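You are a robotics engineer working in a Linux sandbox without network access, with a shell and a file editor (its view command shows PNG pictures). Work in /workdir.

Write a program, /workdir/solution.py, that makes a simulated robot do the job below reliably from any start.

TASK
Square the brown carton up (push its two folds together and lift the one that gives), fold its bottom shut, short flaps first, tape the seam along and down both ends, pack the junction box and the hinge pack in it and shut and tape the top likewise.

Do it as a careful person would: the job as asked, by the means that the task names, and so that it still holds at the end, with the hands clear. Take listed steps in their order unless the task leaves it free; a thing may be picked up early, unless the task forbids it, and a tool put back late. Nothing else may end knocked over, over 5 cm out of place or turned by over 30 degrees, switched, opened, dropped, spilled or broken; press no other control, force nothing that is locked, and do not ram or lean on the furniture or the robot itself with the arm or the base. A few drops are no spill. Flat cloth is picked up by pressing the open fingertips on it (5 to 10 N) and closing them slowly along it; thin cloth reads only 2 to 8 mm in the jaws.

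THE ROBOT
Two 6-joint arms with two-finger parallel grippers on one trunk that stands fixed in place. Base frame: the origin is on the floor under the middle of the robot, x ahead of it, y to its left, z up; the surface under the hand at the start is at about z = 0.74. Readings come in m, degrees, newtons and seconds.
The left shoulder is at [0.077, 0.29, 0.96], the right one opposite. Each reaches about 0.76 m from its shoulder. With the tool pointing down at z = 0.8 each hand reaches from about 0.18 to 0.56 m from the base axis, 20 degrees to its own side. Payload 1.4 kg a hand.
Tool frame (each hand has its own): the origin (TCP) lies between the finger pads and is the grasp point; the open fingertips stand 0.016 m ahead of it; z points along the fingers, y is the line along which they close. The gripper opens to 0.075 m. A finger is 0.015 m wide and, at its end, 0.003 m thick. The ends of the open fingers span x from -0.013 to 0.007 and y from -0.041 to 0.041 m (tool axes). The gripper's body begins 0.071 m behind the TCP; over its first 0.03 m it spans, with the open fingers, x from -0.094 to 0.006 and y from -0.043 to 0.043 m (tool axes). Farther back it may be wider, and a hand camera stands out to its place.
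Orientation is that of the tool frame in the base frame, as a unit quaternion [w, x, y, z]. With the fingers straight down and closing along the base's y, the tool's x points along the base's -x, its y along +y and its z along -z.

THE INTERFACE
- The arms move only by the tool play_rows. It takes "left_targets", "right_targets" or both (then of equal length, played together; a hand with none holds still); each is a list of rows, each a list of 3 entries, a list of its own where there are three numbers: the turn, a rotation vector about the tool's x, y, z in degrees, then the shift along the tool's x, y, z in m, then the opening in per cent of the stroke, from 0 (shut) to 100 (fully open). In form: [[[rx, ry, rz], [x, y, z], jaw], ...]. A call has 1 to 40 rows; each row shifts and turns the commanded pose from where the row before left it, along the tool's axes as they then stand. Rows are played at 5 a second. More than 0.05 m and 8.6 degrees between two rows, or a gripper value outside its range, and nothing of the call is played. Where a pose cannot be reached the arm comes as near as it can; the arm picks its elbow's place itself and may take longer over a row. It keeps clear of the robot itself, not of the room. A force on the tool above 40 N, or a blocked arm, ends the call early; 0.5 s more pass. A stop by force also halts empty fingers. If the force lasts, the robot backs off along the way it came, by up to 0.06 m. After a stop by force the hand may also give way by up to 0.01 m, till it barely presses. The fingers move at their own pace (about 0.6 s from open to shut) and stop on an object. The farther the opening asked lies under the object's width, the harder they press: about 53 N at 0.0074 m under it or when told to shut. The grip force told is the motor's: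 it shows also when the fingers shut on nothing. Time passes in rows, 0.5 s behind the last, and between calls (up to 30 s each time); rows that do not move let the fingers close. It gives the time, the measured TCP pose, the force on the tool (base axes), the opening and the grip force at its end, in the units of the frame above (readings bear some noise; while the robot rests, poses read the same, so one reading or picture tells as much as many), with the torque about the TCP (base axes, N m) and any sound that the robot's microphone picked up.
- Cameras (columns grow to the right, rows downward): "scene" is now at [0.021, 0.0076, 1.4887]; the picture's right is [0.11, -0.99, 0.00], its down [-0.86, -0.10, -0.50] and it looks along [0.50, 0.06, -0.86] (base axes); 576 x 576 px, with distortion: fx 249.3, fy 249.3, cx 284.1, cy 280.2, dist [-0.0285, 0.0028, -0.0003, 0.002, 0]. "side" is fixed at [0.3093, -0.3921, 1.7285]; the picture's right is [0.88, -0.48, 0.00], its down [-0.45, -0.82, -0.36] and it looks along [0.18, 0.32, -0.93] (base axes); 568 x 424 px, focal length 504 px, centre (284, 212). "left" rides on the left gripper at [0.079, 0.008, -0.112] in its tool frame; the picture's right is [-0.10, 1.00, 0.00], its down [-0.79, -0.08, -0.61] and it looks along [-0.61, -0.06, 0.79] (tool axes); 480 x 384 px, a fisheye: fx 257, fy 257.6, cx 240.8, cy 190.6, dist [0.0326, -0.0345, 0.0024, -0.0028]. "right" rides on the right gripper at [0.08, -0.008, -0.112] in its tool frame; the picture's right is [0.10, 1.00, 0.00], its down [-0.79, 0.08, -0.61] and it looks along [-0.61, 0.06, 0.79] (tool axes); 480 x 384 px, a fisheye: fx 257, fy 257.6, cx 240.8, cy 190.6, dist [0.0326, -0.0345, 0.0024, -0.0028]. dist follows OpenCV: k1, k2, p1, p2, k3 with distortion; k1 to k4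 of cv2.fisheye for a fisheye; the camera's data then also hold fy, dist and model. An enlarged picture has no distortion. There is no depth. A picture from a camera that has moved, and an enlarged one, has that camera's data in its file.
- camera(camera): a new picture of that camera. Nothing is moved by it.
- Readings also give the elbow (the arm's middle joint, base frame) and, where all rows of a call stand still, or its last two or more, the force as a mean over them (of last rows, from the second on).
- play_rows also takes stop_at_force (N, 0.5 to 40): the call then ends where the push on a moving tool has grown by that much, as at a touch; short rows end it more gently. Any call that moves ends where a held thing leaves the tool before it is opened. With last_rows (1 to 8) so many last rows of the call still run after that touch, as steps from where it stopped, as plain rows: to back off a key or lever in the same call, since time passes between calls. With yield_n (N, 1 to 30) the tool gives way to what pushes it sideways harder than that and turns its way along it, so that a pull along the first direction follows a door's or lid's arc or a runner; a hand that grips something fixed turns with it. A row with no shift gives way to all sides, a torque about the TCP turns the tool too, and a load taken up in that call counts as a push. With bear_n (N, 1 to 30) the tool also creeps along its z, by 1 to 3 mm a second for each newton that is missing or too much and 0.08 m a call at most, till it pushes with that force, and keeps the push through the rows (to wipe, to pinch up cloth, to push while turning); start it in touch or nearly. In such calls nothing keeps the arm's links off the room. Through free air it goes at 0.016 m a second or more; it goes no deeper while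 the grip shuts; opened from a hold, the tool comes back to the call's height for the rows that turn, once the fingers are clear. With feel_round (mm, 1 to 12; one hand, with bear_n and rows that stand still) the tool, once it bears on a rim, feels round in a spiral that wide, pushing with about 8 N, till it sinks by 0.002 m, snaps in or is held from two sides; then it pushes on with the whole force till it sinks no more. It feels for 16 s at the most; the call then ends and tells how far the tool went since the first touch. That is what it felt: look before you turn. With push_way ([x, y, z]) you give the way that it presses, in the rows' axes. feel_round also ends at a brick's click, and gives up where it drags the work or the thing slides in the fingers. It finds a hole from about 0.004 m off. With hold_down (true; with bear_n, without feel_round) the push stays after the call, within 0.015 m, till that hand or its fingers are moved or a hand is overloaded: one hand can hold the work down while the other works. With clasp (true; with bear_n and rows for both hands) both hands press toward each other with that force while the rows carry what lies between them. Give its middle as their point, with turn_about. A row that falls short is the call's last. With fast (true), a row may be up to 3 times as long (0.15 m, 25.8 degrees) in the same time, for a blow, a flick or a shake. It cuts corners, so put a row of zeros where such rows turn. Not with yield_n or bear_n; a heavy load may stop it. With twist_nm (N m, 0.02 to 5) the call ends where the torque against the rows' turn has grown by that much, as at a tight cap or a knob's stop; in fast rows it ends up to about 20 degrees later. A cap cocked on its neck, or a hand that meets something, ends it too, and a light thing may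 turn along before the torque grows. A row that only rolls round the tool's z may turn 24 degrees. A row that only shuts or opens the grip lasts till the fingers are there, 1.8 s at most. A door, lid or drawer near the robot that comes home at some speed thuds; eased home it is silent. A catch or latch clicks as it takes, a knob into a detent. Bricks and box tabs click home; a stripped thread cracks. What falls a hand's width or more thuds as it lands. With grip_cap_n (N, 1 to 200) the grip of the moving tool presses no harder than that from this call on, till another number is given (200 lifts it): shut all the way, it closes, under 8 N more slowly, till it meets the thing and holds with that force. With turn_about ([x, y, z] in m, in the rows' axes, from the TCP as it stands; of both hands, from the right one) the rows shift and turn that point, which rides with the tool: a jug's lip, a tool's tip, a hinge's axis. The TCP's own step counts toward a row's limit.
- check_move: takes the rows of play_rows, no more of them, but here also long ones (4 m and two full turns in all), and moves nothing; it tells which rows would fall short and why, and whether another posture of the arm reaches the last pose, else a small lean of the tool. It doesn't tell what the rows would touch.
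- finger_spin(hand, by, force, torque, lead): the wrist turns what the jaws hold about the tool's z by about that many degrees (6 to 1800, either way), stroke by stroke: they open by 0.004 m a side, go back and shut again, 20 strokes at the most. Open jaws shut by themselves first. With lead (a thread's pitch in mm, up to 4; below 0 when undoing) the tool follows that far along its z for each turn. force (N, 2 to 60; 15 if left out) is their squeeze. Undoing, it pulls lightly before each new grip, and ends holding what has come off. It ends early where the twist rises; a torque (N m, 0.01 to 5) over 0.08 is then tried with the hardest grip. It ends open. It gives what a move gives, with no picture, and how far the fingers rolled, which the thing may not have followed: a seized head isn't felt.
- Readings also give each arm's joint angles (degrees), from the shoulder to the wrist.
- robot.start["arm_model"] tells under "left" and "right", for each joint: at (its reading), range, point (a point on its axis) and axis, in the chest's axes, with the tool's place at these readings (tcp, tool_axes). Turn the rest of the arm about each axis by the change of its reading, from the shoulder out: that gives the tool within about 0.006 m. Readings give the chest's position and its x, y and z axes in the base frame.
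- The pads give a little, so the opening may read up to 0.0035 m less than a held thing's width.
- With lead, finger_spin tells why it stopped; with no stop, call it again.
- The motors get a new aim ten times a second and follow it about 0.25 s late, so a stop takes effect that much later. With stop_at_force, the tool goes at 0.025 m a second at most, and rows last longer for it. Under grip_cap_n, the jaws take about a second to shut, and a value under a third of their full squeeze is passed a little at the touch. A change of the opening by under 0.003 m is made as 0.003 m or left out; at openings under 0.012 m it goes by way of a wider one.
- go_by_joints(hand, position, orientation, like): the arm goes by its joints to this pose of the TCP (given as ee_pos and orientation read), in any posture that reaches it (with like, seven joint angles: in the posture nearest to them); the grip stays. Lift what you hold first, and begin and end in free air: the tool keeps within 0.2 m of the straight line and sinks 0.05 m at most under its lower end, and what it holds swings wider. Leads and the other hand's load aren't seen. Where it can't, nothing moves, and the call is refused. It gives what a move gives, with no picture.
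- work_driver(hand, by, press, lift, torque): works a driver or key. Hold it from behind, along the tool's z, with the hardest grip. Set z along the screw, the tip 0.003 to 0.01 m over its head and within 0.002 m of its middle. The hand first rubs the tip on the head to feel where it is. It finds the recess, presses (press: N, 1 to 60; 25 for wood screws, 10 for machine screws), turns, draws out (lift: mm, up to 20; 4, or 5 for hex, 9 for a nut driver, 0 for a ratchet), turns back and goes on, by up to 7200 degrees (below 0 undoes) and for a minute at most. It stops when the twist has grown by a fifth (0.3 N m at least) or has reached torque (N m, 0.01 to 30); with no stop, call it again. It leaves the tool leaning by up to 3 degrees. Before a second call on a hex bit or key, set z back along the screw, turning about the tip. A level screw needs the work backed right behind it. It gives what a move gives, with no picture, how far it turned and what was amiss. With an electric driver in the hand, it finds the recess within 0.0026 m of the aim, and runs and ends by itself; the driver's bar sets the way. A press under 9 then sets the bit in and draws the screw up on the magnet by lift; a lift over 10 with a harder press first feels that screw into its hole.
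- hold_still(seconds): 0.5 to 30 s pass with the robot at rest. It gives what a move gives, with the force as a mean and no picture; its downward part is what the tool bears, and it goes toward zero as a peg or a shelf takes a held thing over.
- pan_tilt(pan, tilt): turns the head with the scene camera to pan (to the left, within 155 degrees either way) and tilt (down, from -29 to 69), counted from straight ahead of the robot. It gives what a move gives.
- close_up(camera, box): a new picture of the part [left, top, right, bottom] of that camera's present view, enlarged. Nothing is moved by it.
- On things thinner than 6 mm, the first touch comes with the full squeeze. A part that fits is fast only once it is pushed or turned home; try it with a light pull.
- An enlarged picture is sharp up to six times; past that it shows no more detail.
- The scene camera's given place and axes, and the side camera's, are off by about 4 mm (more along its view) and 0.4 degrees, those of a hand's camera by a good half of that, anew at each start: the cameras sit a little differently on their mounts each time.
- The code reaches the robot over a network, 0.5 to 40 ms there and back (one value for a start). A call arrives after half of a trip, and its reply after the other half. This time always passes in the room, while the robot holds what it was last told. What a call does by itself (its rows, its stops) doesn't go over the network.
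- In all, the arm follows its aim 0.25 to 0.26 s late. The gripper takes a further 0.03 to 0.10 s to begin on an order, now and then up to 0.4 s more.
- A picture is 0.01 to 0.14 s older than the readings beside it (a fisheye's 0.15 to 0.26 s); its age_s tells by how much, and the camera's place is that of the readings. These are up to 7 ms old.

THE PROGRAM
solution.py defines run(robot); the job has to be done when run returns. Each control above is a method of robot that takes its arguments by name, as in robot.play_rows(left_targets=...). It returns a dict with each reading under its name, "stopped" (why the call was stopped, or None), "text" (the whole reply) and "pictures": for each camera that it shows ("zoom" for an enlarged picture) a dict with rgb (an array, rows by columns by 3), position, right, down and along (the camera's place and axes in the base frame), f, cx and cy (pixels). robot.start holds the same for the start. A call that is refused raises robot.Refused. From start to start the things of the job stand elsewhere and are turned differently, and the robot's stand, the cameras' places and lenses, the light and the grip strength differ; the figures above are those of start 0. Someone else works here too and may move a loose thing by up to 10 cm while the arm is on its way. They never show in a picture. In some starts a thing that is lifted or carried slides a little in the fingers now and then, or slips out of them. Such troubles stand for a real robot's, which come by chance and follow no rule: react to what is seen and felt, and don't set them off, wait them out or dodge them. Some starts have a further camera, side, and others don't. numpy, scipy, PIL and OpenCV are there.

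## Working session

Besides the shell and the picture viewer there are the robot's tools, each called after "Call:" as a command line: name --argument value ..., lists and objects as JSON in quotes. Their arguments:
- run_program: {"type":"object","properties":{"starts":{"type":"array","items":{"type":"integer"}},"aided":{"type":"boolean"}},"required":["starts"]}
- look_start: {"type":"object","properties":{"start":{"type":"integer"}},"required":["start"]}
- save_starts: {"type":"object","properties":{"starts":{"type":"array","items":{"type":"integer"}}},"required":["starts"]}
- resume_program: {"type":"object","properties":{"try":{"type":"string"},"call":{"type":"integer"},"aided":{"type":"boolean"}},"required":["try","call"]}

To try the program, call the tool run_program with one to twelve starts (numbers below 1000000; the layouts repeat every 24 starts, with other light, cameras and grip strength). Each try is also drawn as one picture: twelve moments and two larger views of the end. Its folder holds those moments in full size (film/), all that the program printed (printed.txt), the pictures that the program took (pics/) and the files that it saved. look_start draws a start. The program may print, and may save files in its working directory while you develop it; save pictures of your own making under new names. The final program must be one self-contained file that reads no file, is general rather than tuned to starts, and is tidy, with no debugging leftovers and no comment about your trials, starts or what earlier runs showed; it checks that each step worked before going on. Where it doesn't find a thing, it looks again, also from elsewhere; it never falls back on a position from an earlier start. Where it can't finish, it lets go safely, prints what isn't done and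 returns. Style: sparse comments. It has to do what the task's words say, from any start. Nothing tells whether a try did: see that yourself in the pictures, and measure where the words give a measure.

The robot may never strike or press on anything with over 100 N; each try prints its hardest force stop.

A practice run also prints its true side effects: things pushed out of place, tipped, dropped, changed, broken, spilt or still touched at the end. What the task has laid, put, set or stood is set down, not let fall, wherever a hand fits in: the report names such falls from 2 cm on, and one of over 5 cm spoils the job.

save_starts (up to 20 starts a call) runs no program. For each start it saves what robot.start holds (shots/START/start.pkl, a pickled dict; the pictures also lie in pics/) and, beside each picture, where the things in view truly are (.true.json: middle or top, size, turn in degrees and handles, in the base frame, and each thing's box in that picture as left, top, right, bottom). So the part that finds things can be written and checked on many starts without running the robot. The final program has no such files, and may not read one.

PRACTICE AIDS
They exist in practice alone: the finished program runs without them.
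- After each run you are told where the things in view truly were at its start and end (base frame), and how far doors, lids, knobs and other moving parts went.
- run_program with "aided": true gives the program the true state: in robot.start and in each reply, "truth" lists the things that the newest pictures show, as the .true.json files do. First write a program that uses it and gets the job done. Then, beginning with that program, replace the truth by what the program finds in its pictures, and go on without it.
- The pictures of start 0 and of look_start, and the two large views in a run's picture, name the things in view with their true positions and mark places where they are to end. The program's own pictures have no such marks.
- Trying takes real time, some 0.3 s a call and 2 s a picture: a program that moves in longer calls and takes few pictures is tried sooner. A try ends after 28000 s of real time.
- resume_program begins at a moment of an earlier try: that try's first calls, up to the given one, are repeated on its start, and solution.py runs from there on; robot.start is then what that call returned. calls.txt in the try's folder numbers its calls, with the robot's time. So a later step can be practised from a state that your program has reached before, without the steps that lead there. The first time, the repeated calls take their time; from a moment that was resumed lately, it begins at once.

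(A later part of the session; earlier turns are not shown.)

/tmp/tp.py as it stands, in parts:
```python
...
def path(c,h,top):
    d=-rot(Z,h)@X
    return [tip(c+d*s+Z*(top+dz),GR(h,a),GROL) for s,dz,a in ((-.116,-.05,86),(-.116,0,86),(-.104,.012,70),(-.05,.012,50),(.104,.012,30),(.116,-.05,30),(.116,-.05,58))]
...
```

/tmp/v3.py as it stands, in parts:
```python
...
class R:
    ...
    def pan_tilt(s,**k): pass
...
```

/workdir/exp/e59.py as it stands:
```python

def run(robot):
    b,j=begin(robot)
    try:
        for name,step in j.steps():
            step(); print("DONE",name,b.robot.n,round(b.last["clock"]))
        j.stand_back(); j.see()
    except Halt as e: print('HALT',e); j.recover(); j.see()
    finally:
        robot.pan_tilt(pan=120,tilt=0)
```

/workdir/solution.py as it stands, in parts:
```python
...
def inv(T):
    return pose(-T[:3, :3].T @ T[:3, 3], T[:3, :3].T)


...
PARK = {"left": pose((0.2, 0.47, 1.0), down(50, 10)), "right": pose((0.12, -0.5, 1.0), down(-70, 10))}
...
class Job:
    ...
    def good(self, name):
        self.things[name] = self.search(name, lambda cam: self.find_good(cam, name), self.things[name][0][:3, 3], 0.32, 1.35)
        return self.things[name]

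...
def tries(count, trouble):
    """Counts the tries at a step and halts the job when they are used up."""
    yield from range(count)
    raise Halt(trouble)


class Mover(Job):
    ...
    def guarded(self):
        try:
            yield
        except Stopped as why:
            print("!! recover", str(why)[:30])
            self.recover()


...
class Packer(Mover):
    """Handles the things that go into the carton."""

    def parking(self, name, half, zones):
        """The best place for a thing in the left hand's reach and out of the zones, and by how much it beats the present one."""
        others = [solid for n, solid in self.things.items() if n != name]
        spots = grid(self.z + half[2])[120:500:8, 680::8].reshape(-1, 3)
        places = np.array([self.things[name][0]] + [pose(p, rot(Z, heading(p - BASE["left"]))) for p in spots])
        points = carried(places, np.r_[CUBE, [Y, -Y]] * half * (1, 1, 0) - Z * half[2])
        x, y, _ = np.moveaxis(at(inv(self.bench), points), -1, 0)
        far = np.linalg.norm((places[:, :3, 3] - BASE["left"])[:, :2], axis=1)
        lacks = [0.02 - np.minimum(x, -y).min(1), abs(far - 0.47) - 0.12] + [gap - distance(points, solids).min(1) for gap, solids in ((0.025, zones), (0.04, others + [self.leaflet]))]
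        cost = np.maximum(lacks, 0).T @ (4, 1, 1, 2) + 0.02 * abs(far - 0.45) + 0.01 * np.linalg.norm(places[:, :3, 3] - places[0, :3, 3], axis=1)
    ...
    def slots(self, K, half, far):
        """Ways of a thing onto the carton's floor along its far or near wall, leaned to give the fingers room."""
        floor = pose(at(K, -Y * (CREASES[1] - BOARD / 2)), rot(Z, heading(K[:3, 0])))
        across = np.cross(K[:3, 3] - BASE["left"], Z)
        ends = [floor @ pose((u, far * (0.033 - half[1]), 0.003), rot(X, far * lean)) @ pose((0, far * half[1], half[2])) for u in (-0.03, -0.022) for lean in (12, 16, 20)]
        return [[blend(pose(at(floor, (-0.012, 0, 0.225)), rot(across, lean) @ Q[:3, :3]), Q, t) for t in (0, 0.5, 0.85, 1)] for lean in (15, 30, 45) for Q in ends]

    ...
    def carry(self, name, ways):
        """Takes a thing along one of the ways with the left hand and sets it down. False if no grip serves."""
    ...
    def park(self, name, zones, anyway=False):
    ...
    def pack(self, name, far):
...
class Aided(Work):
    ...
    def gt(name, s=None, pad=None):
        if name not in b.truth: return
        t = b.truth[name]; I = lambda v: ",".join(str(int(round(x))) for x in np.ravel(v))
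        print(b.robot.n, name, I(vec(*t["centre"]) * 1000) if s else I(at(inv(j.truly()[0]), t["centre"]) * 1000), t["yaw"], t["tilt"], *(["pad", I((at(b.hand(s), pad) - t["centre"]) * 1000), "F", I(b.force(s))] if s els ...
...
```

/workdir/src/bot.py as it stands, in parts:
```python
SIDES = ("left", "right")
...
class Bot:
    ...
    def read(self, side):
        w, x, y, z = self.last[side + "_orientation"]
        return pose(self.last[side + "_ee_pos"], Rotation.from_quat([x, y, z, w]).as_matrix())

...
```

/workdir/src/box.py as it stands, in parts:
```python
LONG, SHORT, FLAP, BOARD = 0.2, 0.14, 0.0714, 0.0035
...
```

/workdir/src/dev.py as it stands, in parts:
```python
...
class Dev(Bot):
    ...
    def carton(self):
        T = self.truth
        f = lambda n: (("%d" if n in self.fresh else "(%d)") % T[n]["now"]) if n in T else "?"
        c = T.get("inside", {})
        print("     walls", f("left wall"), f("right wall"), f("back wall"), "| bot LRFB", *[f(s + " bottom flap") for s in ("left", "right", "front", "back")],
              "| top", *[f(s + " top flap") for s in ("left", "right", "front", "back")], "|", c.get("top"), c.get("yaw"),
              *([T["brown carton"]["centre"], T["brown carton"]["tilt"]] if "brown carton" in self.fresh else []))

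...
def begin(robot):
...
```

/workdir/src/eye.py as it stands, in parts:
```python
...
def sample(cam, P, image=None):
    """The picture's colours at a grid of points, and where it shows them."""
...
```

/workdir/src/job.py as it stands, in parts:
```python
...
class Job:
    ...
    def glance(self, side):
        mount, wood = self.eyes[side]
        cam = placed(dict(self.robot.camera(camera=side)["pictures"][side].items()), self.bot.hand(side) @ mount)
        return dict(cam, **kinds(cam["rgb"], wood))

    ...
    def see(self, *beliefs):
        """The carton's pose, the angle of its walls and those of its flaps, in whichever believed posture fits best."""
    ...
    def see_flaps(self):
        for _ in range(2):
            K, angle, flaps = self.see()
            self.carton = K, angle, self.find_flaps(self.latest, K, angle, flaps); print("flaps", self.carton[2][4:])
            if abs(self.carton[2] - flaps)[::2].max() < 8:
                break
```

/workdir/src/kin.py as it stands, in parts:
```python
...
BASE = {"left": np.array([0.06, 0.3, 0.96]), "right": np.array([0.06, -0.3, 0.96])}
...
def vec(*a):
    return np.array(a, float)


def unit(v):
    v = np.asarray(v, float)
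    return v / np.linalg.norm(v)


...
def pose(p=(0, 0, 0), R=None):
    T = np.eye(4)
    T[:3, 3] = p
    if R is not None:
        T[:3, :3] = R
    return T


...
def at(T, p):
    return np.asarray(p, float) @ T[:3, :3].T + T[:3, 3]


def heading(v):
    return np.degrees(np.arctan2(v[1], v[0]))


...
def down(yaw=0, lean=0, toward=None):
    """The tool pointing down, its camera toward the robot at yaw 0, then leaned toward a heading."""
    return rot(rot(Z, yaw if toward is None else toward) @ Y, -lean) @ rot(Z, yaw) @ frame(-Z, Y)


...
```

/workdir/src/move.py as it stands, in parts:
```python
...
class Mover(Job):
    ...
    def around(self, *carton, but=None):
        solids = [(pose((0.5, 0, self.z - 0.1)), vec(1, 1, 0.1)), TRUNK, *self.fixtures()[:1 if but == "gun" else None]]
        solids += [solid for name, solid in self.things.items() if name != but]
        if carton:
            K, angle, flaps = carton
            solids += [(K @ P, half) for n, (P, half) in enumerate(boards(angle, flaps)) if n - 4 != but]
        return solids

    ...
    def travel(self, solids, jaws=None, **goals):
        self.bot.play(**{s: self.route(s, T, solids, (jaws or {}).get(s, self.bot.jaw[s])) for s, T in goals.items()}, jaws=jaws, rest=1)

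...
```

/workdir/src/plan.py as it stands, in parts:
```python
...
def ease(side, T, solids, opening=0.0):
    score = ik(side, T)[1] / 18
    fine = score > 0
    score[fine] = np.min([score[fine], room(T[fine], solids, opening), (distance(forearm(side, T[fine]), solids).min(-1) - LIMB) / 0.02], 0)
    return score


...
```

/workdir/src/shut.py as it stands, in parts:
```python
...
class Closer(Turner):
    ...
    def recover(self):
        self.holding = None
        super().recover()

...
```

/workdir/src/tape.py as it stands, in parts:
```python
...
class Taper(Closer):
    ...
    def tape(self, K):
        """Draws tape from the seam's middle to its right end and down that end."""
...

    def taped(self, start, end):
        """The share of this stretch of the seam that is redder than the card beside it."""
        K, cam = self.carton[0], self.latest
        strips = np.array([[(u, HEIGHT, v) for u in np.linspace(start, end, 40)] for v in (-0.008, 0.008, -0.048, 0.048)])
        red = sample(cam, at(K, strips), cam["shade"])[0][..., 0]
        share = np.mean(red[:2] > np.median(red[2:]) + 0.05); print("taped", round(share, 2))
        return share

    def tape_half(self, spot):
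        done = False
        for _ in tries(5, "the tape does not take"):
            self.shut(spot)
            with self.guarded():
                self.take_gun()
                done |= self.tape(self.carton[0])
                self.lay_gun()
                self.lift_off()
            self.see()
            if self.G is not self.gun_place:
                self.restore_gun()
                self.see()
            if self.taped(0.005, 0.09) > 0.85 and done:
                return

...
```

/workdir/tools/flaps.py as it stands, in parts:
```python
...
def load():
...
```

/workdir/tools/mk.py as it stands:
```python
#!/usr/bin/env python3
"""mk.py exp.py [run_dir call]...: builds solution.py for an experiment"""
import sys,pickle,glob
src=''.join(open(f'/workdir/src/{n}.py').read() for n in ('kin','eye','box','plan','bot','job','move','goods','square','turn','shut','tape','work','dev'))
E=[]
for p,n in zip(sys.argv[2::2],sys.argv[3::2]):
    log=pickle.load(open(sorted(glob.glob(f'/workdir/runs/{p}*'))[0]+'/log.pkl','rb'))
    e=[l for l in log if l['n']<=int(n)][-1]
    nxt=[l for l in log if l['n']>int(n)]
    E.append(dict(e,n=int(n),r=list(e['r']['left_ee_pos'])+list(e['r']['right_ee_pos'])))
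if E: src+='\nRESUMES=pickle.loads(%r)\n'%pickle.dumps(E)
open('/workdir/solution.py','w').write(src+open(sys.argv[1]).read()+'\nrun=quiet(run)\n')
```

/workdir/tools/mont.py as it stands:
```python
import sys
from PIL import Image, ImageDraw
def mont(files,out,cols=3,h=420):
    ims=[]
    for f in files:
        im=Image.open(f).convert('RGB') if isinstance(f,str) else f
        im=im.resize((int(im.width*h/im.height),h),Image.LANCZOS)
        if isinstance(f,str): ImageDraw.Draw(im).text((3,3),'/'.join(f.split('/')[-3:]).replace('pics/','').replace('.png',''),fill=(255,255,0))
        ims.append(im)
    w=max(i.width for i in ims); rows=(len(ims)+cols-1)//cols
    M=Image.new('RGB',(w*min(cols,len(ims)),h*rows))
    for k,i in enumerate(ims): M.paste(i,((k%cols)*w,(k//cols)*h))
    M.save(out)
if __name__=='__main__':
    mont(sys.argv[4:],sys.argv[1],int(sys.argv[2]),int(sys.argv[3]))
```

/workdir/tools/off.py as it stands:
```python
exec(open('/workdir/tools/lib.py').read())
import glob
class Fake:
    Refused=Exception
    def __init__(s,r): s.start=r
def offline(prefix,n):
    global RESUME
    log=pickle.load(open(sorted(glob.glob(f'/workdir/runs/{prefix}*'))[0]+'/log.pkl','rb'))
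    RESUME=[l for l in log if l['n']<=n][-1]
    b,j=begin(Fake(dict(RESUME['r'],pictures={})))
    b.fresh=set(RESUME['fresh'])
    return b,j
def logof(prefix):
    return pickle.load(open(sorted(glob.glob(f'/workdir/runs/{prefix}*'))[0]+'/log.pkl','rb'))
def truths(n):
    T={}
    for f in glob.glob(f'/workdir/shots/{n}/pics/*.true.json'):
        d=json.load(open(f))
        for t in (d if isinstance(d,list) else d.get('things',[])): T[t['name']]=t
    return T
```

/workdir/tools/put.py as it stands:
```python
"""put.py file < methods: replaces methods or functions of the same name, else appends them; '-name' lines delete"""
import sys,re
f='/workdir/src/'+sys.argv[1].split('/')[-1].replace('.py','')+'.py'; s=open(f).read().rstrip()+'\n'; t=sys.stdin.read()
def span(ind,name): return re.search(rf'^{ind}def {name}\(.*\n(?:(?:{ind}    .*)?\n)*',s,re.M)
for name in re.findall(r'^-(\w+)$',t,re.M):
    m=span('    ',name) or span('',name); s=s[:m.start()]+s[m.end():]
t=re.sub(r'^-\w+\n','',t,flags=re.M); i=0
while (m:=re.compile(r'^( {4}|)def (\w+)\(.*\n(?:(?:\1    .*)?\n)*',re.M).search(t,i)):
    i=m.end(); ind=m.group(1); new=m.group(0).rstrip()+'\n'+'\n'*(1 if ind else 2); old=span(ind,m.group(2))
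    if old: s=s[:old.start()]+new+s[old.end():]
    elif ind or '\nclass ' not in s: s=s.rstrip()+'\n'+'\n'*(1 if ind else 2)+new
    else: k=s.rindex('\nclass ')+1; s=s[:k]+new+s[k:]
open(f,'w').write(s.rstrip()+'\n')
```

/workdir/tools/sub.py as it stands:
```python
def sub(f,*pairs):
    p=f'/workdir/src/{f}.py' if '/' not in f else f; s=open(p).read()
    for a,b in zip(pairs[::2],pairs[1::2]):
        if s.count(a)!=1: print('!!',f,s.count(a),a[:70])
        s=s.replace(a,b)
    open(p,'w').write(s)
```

```bash
cd /workdir && cat src/square.py
```

```text
class Squarer(Packer):
    """Opens the flat carton."""

    def flat(self):
        K, angle, flaps = self.carton
        yaw = heading(K[:3, 0])
        return pose((*at(K, -X * arc(SHORT / 2, angle)[0])[:2], self.z), rot(Z, yaw)), yaw, angle, flaps

    def flat_way(self, K):
        """Steps that bring the flat carton between the hands, clear of the leaflet and the gun."""
        ring = np.array([(u, v, 0) for u in np.linspace(-0.17, 0.17, 11) for v in np.linspace(-0.12, 0.12, 9) if max(abs(u) - 0.16, abs(v) - 0.11) > 0])
        gun = self.fixtures()[1:]

        def cost(x):
            F = planar(x, self.z)
            lacks = (0.045 - distance(at(F, ring), [self.leaflet]).min(), 0.05 - distance(at(F, ring), gun).min(), -at(inv(self.bench) @ F, (0.055, -0.15, 0))[0])
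            off = np.r_[(at(F, -0.07 * X)[:2] - (0.47, self.spot[1] - 0.02)) / (0.08, 0.1), wrap(x[2] + 86) / 22]
            return np.linalg.norm(off) + (np.maximum(lacks, 0) ** 2 / vec(0.025, 0.04, 0.02) ** 2).sum()

        way, steps = [vec(*K[:2, 3], heading(K[:3, 0]))], (np.indices((3, 3, 3)).reshape(3, -1).T - 1) * (0.01, 0.01, 3)
        while cost(best := min(way[-1] + steps, key=cost)) < cost(way[-1]) - 0.01:
            way.append(best)
        return np.array([planar(x, self.z + 0.008) for x in way])

    def slide(self, way):
        """Drags the flat carton along its way under the fingertips, as far as both hands reach."""
        bot, solids = self.bot, self.around()
        marks = np.array([(u, v, 0) for u in np.linspace(-0.145, 0.145, 7) for v in (-0.09, -0.03, 0.03, 0.09)])
        paths, reach = {}, {}
        for s in SIDES:
            out = carried(way, marks) - BASE[s]
            paths[s] = np.array([[tip(BASE[s] + d, down(heading(d), np.interp(np.hypot(*d[:2]), (0.3, 0.5), (10, 30)))) for d in row] for row in out])
            reach[s] = np.cumprod((ease(s, paths[s], solids[1:], 0.022) > 0.4) & (carried(inv(self.bench) @ way, marks)[..., 0] > 0.025), 0).sum(0)

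        def merit(pair):
            n = min(reach[s][i] for s, i in zip(SIDES, pair))
            hands = [carried(paths[s][:n + 1:3, i], hull(0.022)[0][::2]) for s, i in zip(SIDES, pair)]
            return n * min(np.linalg.norm(np.diff(marks[list(pair)], axis=0)), 0.22) ** 2 * (np.linalg.norm(hands[0][:, None] - hands[1][:, :, None], axis=-1).min() > 0.045)

        pair = max(np.ndindex(len(marks), len(marks)), key=merit)
        chosen = dict(zip(SIDES, pair)) if merit(pair) else dict(right=np.argmax(reach["right"] - np.linalg.norm(marks, axis=1) * 100))
        paths = {s: paths[s][:min(reach[s][i] for s, i in chosen.items()), i] for s, i in chosen.items()}; print("slide", len(way), {s: (marks[i][:2].round(2).tolist(), len(paths[s])) for s, i in chosen.items()})
        self.travel(solids, dict.fromkeys(paths, 30), **{s: shifted(p[0], Z * 0.03) for s, p in paths.items()})
        travel = {s: np.linalg.norm((p[-1] - p[0])[:3, 3]) + 0.001 for s, p in paths.items()}
        press = {s: 3 + 6 * travel[s] / max(travel.values()) for s in paths}
        bot.play(**{s: bot.line(s, shifted(p[0], -Z * 0.005), pressing(s, p[0], -Z * press[s]), speed=0.07)
                    + [pressing(s, T, ((T - P)[:3, 3] * 22 - Z) * press[s]) for P, T in zip(p, p[1:])] for s, p in paths.items()}, rest=1)
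        bot.play(**{s: bot.line(s, bot.hand(s), shifted(bot.hand(s), Z * 0.05)) for s in paths})
        self.travel(solids, **REST)
        self.carton = way[len(paths["right"]) - 1] @ inv(way[0]) @ self.carton[0], *self.carton[1:]

    def zones(self, way):
        return ([(F, vec(0.17, 0.12, 0.1)) for F in way[::-3]] + [(way[-1] @ pose(-X * 0.25), vec(0.1, 0.06, 0.1))]
                + [(pose(self.spot + Y * 0.03, rot(Z, yaw)), vec(0.15, 0.07, 0.1)) for yaw in range(0, 180, 45)])

    def lay_out(self):
        """Clears the goods away and brings the flat carton between the hands."""
        for n in range(3):
            zones = self.zones(self.flat_way(self.carton[0]))
            for name in sorted(GOODS, key=lambda name: self.things[name][0][0, 3]):
                if self.parking(name, self.things[name][1], zones)[1] > (0.04 if n else 0.015):
                    self.park(name, zones)
            way = self.flat_way(self.see()[0])
            if len(way) < 5 + 2 * n and at(inv(self.bench) @ way[0], (0.055, -0.138, 0))[0] > 0 or len(way) < 2:
                return
            with self.guarded():
                self.slide(way)
            self.see()

    def take_flap(self, height):
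        """The upper long flap juts over the lower short one: a finger feels for the bench, rubs the flap's edge up, and the hand shuts on it."""
        bot, solids = self.bot, self.around(*self.carton)
        C, yaw, *_ = self.flat()
        pad = vec(0, 0.0375, 0.016)
        finger = lambda v, h, lean: tip(at(C, (0.125, v, h)), down(yaw + 180, lean, yaw + 90), pad)
        lean = max(range(44, 18, -3), key=lambda lean: min(4, *(ik("right", finger(v, 0, lean))[1] for v in (-0.13, -0.1))))
        felt = lambda: at(inv(C) @ bot.hand("right"), pad)[2]
        L, _ = attitude("left", [(at(C, (0.085, 0.025, h)), solids + body(finger(-0.1, 0.02, lean))) for h in (0.05, 0.016)], like=down(-60, 45))
        hold = lambda h: touch(at(C, (0.085, 0.025, h)), Z, L)
        self.travel(solids, dict(left=0, right=100), left=hold(0.04), right=finger(-0.126, 0.03, lean))
        bot.play(left=bot.line("left", hold(0.01), pressing("left", hold(0.01), -Z * 12), speed=0.08))
        for h in (-0.004, -0.008, -0.012):
            bot.go("right", finger(-0.126, h, lean), speed=0.025, rest=1); st(f"table {lean} {felt() * 1000:.1f}", *SIDES)
            if bot.force("right")[2] > 6:
                break
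        height += felt() + 0.00012 * bot.force("right")[2]
        bot.go("right", finger(-0.133, height + 0.008, lean), finger(-0.126, height, lean), speed=0.04)
        aim = finger(-0.115, height, lean)
        up = -aim[:3, 1]
        for force in (0, 1, 2, 3):
            bot.go("right", pressing("right", aim, up * force, pad), speed=0.04); st(f"hook {at(inv(C) @ bot.hand('right'), pad)[1] * 1000:.0f} {(felt() - height) * 1000:.1f}", "right")
            aim = aim @ pose(Z * np.clip(0.8 * (felt() - height), -0.003, 0.0015))
        v, h = arc(FLAP, 56 - lean)
        aim = shifted(aim, C[:3, 1] * (FLAP - v) + Z * h)
        bot.go("right", pressing("right", aim, up * 4.5, pad), speed=0.03); st("rubbed", "right")
        aim = aim @ pose(Y * at(inv(aim) @ C, (0, -CREASES[0], 0)))
        bot.go("right", pressing("right", aim, up * 5), jaw=0, speed=0.03, rest=4, grip_cap_n=50)
        bot.go("right", shifted(aim, Z * 0.012), speed=0.06, rest=1); st("pinch", "right")
        bot.go("left", hold(0.01), hold(0.05))

    def crack_open(self):
        """Lifts the upper wall by its flap, level, while the left hand holds the left fold down."""
        bot, way = self.bot, self.flat_way(self.carton[0])
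        moves = way @ inv(way[0])
        moves = moves[:1 + np.cumprod(ik("right", moves[1:] @ bot.cmd["right"])[1] > 3).sum()]
        self.travel(self.around(), left=REST["left"])
        bot.play(right=moves @ bot.cmd["right"]); st(f"moved {len(moves)}/{len(way)}")
        self.carton = moves[-1] @ self.carton[0], *self.carton[1:]
        A = pressing("right", bot.cmd["right"], Z * 2)
        C, yaw, *_ = self.flat()
        L = reaching("left", down(yaw + 80, 32, -45), at(C, (-0.085, -0.02, 0.06)))
        stop = lambda h: tip(at(C, (-0.085, -0.02, h)), L)
        opened = lambda a, force=0: pressing("right", shifted(A, C[:3, :3] @ (rot(Y, -a) @ X - X) * SHORT), C[:3, :3] @ rot(Y, -0.7 * a) @ Z * force)
        self.move(left=stop(0.05))
        bot.go("left", stop(0.005), speed=0.05)
        bot.go("right", *[opened(a, 3.8) for a in (15, 30, 45)], speed=0.05, rest=2); st("lifted", "right")
        bot.go("right", pressing("right", opened(30), A[:3, 1] * 3), speed=0.06); st("lowered", "right")
        bot.grip("right", 70)
        bot.play(left=bot.line("left", stop(0.06)), right=bot.line("right", shifted(bot.hand("right"), -C[:3, 1] * 0.03 + Z * 0.01))); st("free")

    def push_folds(self, seconds):
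        """Pushes the right fold, between the open fingers, toward the left one and holds it well past square, since it springs back."""
        bot = self.bot
        C, yaw, angle, _ = self.flat()
        U, pad = C[:3, 0], vec(0, -0.025, 0.016)
        L = reaching("left", down(yaw + 90, 52, yaw + 20), at(C, (-0.1, -0.01, 0.05)))
        R = reaching("right", down(yaw + 90, 33, yaw + 180), at(C, (0.24, -0.01, 0.09)), at(C, (0.15, -0.01, 0.19)))
        stop = lambda gap, force=0.0: pressing("left", tip(at(C, (-0.104 - gap, -0.01, 0.002 + gap / 4)), L), (U - 0.3 * Z) * force)

        def push(a, force=0.0, gap=0.0):
            u, h = np.subtract(arc(SHORT, a), arc(0.028, max(a, 57)))
            way = rot(C[:3, 1], -np.interp(a, (0, 30, 90, 110, 130), (0, 15, 42, 50, 76))) @ -U
            return pressing("right", tip(at(C, (0.103 + u + gap, -0.01, 0.004 + h)), R, pad), way * force, pad)

        self.travel(self.around(*self.carton), dict(left=0, right=67), left=shifted(stop(0.025), Z * 0.025), right=shifted(push(angle, gap=0.02), Z * 0.02))
        bot.play(left=bot.line("left", stop(0.012), stop(0, 2), speed=0.05), right=bot.line("right", push(angle, gap=0.012), push(angle), speed=0.05)); st("ready", *SIDES)
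        angles = np.arange(angle, 137, 3)
        bot.play(left=[stop(0, 3) if a < 122 else stop((a - 122) * 0.006) for a in angles], right=[push(a, 3) for a in angles] + [push(136, 6)], rest=round(seconds * 5)); st("top", *SIDES)
        bot.play(right=[push(a) for a in range(135, 84, -6)] + [shifted(push(85, gap=0.02), Z * 0.03)]); st("free")

    def square(self):
        def check(angle):
            K, before, flaps = self.carton
            self.carton = K @ pose(X * (arc(SHORT / 2, angle)[0] - arc(SHORT / 2, before)[0])), angle, flaps
            self.rest()
            return self.see(self.carton, (K, before, flaps))[1]

        height = 0.003
        for n in tries(10, "the carton does not square up"):
            with self.guarded():
                if self.see()[1] > 10:
                    self.push_folds(6 + n // 2)
                    if check(88) > 86:
                        return
                    continue
                self.lay_out()
                self.take_flap(height)
                caught = self.bot.opening("right")
                if not 0.001 < caught < 0.0055:
                    height = np.clip(height + np.sign(caught - 0.003) * 0.0015, 0, 0.006)
                    raise Stopped("the flap is not in the hand")
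                self.crack_open()
                self.carton[2][2] = -15
                check(25)
```

```bash
cd /workdir && python3 - <<'E'
s=open('/workdir/src/tape.py').read()
a=s.index('    def taped(self'); b=s.index('    def tape_half')
open('/workdir/src/tape.py','w').write(s[:a]+s[b:])
open('/workdir/src/job.py','a').write('\n'+s[a:b].rstrip()+'\n')
exec(open('/workdir/tools/sub.py').read())
sub('/workdir/src/job.py','''            K, angle, flaps = self.see()
            self.carton = K, angle, self.find''','''            K, angle, flaps = self.see()
            if min(flaps[4:]) > 85 and self.taped(-0.01, 0.01) > 0.8:
                break
            self.carton = K, angle, self.find''')
E
cat > /tmp/a.py <<'E'
exec(open('/workdir/tools/off.py').read())
seen={}; tot=set()
for d in sorted(glob.glob('/workdir/runs/*')):
    if d.split('/')[-1]<'070' or not os.path.exists(d+'/log.pkl'): continue
    try: L=pickle.load(open(d+'/log.pkl','rb'))
    except Exception: continue
    if L[0]['n']<3 and len(L)>30: tot.add(int(d.split('start')[1]))
    for name in ('brown carton','hinge pack','junction box','red tape gun'):
        for a,b in zip(L,L[1:]):
            if name in a['truth'] and name in b['fresh']:
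                p,q=vec(*a['truth'][name]['centre']),vec(*b['truth'][name]['centre'])
                if np.linalg.norm(p-q)>0.02:
                    near=min(np.linalg.norm(vec(*l['r'][s+'_ee_pos'])-p) for l in (a,b) for s in SIDES)
                    low=min(l['r'][s+'_ee_pos'][2]-p[2] for l in (a,b) for s in SIDES)
                    if abs(p[2]-q[2])<0.002 and low>0.03: seen.setdefault((int(d.split('start')[1]),name),[]).append((b['n'],round(np.linalg.norm(p-q),2)))
                    break
print(sorted(tot))
for k in sorted(seen): print(k,seen[k][-3:])
E
python3 /tmp/a.py
```

```text
[0, 1, 3, 6, 8, 10, 16, 18]
(1, 'junction box') [(46, np.float64(0.06))]
(3, 'junction box') [(41, np.float64(0.06))]
(6, 'junction box') [(46, np.float64(0.02)), (48, np.float64(0.09)), (48, np.float64(0.09))]
(10, 'brown carton') [(105, np.float64(0.02)), (112, np.float64(0.03))]
```

```bash
cd /workdir && grep -n "DONE" runs/113_start0/out.txt runs/113_start1/out.txt; python3 tools/put.py goods <<'E'
    def inside(self):
        """The area in the carton's bottom that is not card, as the left hand's camera sees it from above."""
        K, solids = self.carton[0], self.around(*self.carton)
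        out = K[:3, 3] - BASE["left"]
        views = np.array([pose(K[:3, 3] + Z * 0.17 - unit(out * (1, 1, 0)) * back, down(heading(out), lean)) for lean in (30, 40, 50, 60) for back in (0, 0.02, 0.04)])
        self.travel(solids, dict(left=100), left=views[ease("left", views, solids, 0.075).clip(max=0.5).argmax()])
        cam = self.glance("left"); cv2.imwrite(f"in{self.robot.n}.png", cam["rgb"][..., ::-1])
        floor = at(K, np.dstack(np.broadcast_arrays(np.linspace(-0.1, 0.1, 100), -0.008, np.linspace(-0.07, 0.07, 70)[:, None])))
        area = [sample(cam, floor, cam[k])[0].mean() * LONG * SHORT for k in ("grey", "blue")]; print("inside", np.round(area, 4))
        return sum(area)
E
cat > exp/e65.py <<'E'
def run(robot):
    b,j=begin(robot)
    try:
        j.see(); j.inside()
        j.pack("hinge pack", -1); j.inside()
        j.pack("junction box", 1); j.inside()
    except Halt as e: print('HALT',e); j.recover(); j.inside()
    robot.pan_tilt(pan=120,tilt=0)
E
python3 tools/mk.py exp/e65.py 113_start0 376
```

```text
runs/113_start0/out.txt:3:DONE find the things 42 50
runs/113_start0/out.txt:32:DONE square the carton 110 188
runs/113_start0/out.txt:134:DONE shut and tape the bottom 341 557
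runs/113_start0/out.txt:168:DONE turn the carton over 376 640
runs/113_start1/out.txt:3:DONE find the things 42 49
runs/113_start1/out.txt:32:DONE square the carton 110 196
runs/113_start1/out.txt:122:DONE shut and tape the bottom 321 525
runs/113_start1/out.txt:165:DONE turn the carton over 364 631
runs/113_start1/out.txt:179:DONE pack the goods 402 704
runs/113_start1/out.txt:261:DONE shut and tape the top 604 1027
```

Call:
resume_program --try "113_start0" --call 376 --aided true

```text
start 0: the program ran to its end; ended at 707 s after 36 calls; force stops 0; side effects: none; picture: runs/118_start0/film.png
truly, at the start (base frame, m): junction box middle [0.461, 0.146, 0.761], turned 44.0 degrees; brown carton inside top [0.42, -0.111, 0.813], turned -97.0 degrees; hinge pack middle [0.564, 0.109, 0.757], turned 101.0 degrees; red tape gun middle [0.483, -0.47, 0.769], turned -24.0 degrees; brown carton left bottom flap middle [0.386, -0.077, 0.748], turned to 0.0 degrees (shut 90.0, open 0.0); brown carton right bottom flap middle [0.361, -0.275, 0.744], turned to -0.0 degrees (shut 90.0, open 0.0); brown carton front bottom flap middle [0.378, -0.106, 0.741], turned to 0.0 degrees (shut 90.0, open 0.0); brown carton right wall middle [0.438, -0.285, 0.744], turned to 2.0 degrees (shut 90.0, open 0.0); brown carton left wall middle [0.463, -0.086, 0.748], turned to 2.0 degrees (shut 90.0, open 0.0); brown carton back bottom flap middle [0.361, -0.245, 0.75], turned to 0.0 degrees (shut 90.0, open 0.0); brown carton back wall middle [0.442, -0.255, 0.75], turned to 178.0 degrees (shut 90.0, open 0.0); brown carton back top flap middle [0.522, -0.265, 0.75], turned to 0.0 degrees (shut 90.0, open 0.0); brown carton left top flap middle [0.54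, -0.096, 0.748], turned to 0.0 degrees (shut 90.0, open 0.0); brown carton front top flap middle [0.54, -0.126, 0.741], turned to 0.0 degrees (shut 90.0, open 0.0)
truly, at the end (base frame, m): brown carton middle [0.54, 0.018, 0.787], turned -55.0 degrees; junction box middle [0.498, 0.011, 0.767], turned -56.0 degrees; brown carton inside top [0.481, -0.024, 0.747], turned -55.0 degrees; hinge pack middle [0.449, -0.023, 0.763], turned 128.0 degrees; brown carton back top flap middle [0.425, -0.068, 0.868], turned to 0.9 degrees (shut 90.0, open 0.0); brown carton front top flap middle [0.539, 0.018, 0.868], turned to 1.2 degrees (shut 90.0, open 0.0); brown carton right top flap middle [0.541, -0.107, 0.864], turned to 1.0 degrees (shut 90.0, open 0.0); brown carton left top flap middle [0.422, 0.059, 0.864], turned to -1.4 degrees (shut 90.0, open 0.0); brown carton back wall middle [0.425, -0.068, 0.787], turned to 91.5 degrees (shut 90.0, open 0.0); brown carton right wall middle [0.541, -0.108, 0.787], turned to 88.5 degrees (shut 90.0, open 0.0); brown carton left wall middle [0.423, 0.058, 0.787], turned to 88.5 degrees (shut 90.0, open 0.0); brown carton back bottom flap middle [0.454, -0.047, 0.741], turned to 90.2 degrees (shut 90.0, open 0.0); brown carton front bottom flap middle [0.511, -0.003, 0.741], turned to 90.2 degrees (shut 90.0, open 0.0); brown carton right bottom flap middle [0.52, -0.079, 0.745], turned to 89.9 degrees (shut 90.0, open 0.0); brown carton left bottom flap middle [0.444, 0.029, 0.745], turned to 89.9 degrees (shut 90.0, open 0.0); red tape gun middle [0.486, -0.482, 0.769], turned -24.0 degrees
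truly, parts that move: brown carton left bottom flap turns from 90 (shut) to 0 (open) degrees: 0 at the start, 0 to 104.7 on the way, 89.9 at the end; brown carton right bottom flap turns from 90 (shut) to 0 (open) degrees: -0 at the start, -0.1 to 158 on the way, 89.9 at the end; brown carton front bottom flap turns from 90 (shut) to 0 (open) degrees: 0 at the start, -0.1 to 90.4 on the way, 90.2 at the end; brown carton right wall turns from 90 (shut) to 0 (open) degrees: 2 at the start, 2 to 135 on the way, 88.5 at the end; brown carton left wall turns from 90 (shut) to 0 (open) degrees: 2 at the start, 2 to 135 on the way, 88.5 at the end; brown carton back bottom flap turns from 90 (shut) to 0 (open) degrees: 0 at the start, -38.6 to 90.4 on the way, 90.2 at the end; brown carton back wall turns from 90 (shut) to 0 (open) degrees: 178 at the start, 45 to 178 on the way, 91.5 at the end; brown carton back top flap turns from 90 (shut) to 0 (open) degrees: 0 at the start, -1.2 to 2.2 on the way, 0.9 at the end
```

```bash
cd /workdir && cat runs/118_start0/out.txt | cut -c1-150; python3 tools/mont.py v/a.png 3 360 runs/118_start0/in*.png
```

```text
[377] see [ 0.483 -0.026] -55 err [ 1 -2 -6] [0 0 0] a 88/88 f [1 1 0 1]/[1 1 1 1]
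inside [0. 0.]
[381] see [ 0.483 -0.026] -54 err [ 1 -2 -6] [0 0 0] a 88/88 f [1 1 0 1]/[1 1 1 1]
grasp 0.28 13 (0, 30, 0)
386 taken K482,-25,787 ypr-54,0,90 a88 f90,90,90,90,1,1,1,1 L-86,-50,-220 F-1,0,2 o49
390 down f90,90,90,90,1,1,1,13 L-14,-9,26 F-5,3,6 o49
393 hinge pack -21,-24,26 128.0 4 
inside [0.0034 0.0019]
[397] see [ 0.483 -0.027] -55 err [ 1 -2 -6] [0 0 0] a 88/88 f [1 1 0 1]/[ 1 1 1 -1]
grasp 0.4 1 (0, 12, 0)
402 taken f90,90,90,90,1,1,1,-1 L-228,-40,-203 F0,0,1 o53
406 down L-18,-3,-27 F-7,4,4 o53
409 junction box -20,-20,-34 -56.0 3 
inside [0.0074 0.0021]
```

View /workdir/v/a.png

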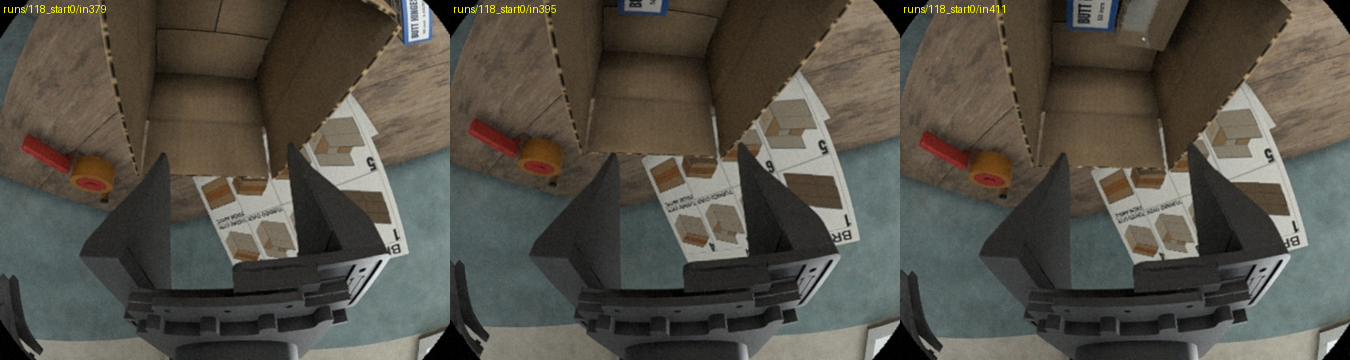

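```bash
cd /workdir && python3 tools/put.py goods <<'E'
-inside
    def contents(self):
        """The area of what lies in the carton, as the left hand's camera sees it from above."""
        K, solids = self.carton[0], self.around(*self.carton)
        out = heading(K[:3, 3] - BASE["left"])
        views = np.array([pose(K[:3, 3], down(spin, slant, out)) @ pose(-Z * 0.32) for slant in range(0, 40, 6) for spin in range(0, 360, 20)]) @ inv(self.eyes["left"][0])
        self.travel(solids, dict(left=100), right=PARK["right"], left=views[ease("left", views, solids, 0.075).clip(max=0.3).argmax()])
        cam = self.glance("left"); cv2.imwrite(f"in{self.robot.n}.png", cam["rgb"][..., ::-1])
        floor = at(K, np.dstack(np.broadcast_arrays(np.linspace(-0.09, 0.09, 90), -0.008, np.linspace(-0.07, 0.07, 70)[:, None])))
        area = np.prod(sample(cam, floor, cam["grey"] + cam["blue"]), 0).sum() * 0.002 ** 2; print("contents", round(area, 4))
        return area

    def pack(self, name, far):
        for _ in tries(6, f"the {name} does not go into the carton"):
            self.travel(self.around(*self.carton), left=PARK["left"])
            K, lowered_in = self.see()[0], False
            with self.guarded():
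                lowered_in = self.carry(name, self.slots(K, self.good(name)[1], far))
                if not lowered_in:
                    self.park(name, [(K, vec(0.15, 0.1, 0.12))], anyway=True)
                    continue
            area = self.contents()
            if area > self.filled + (0.0005 if lowered_in else 0.002):
                self.filled = area
                del self.things[name]; gt(name)
                return
E
python3 - <<'E'
exec(open('/workdir/tools/sub.py').read())
sub('/workdir/src/goods.py','''    """Handles the things that go into the carton."""
''','''    """Handles the things that go into the carton."""

    filled = 0.0
''')
E
python3 tools/mk.py exp/e59.py; python3 -m pyflakes solution.py 2>/dev/null | grep -v "'st'\|'gt'\|'snap'" | head
```

```text
(no output)
```

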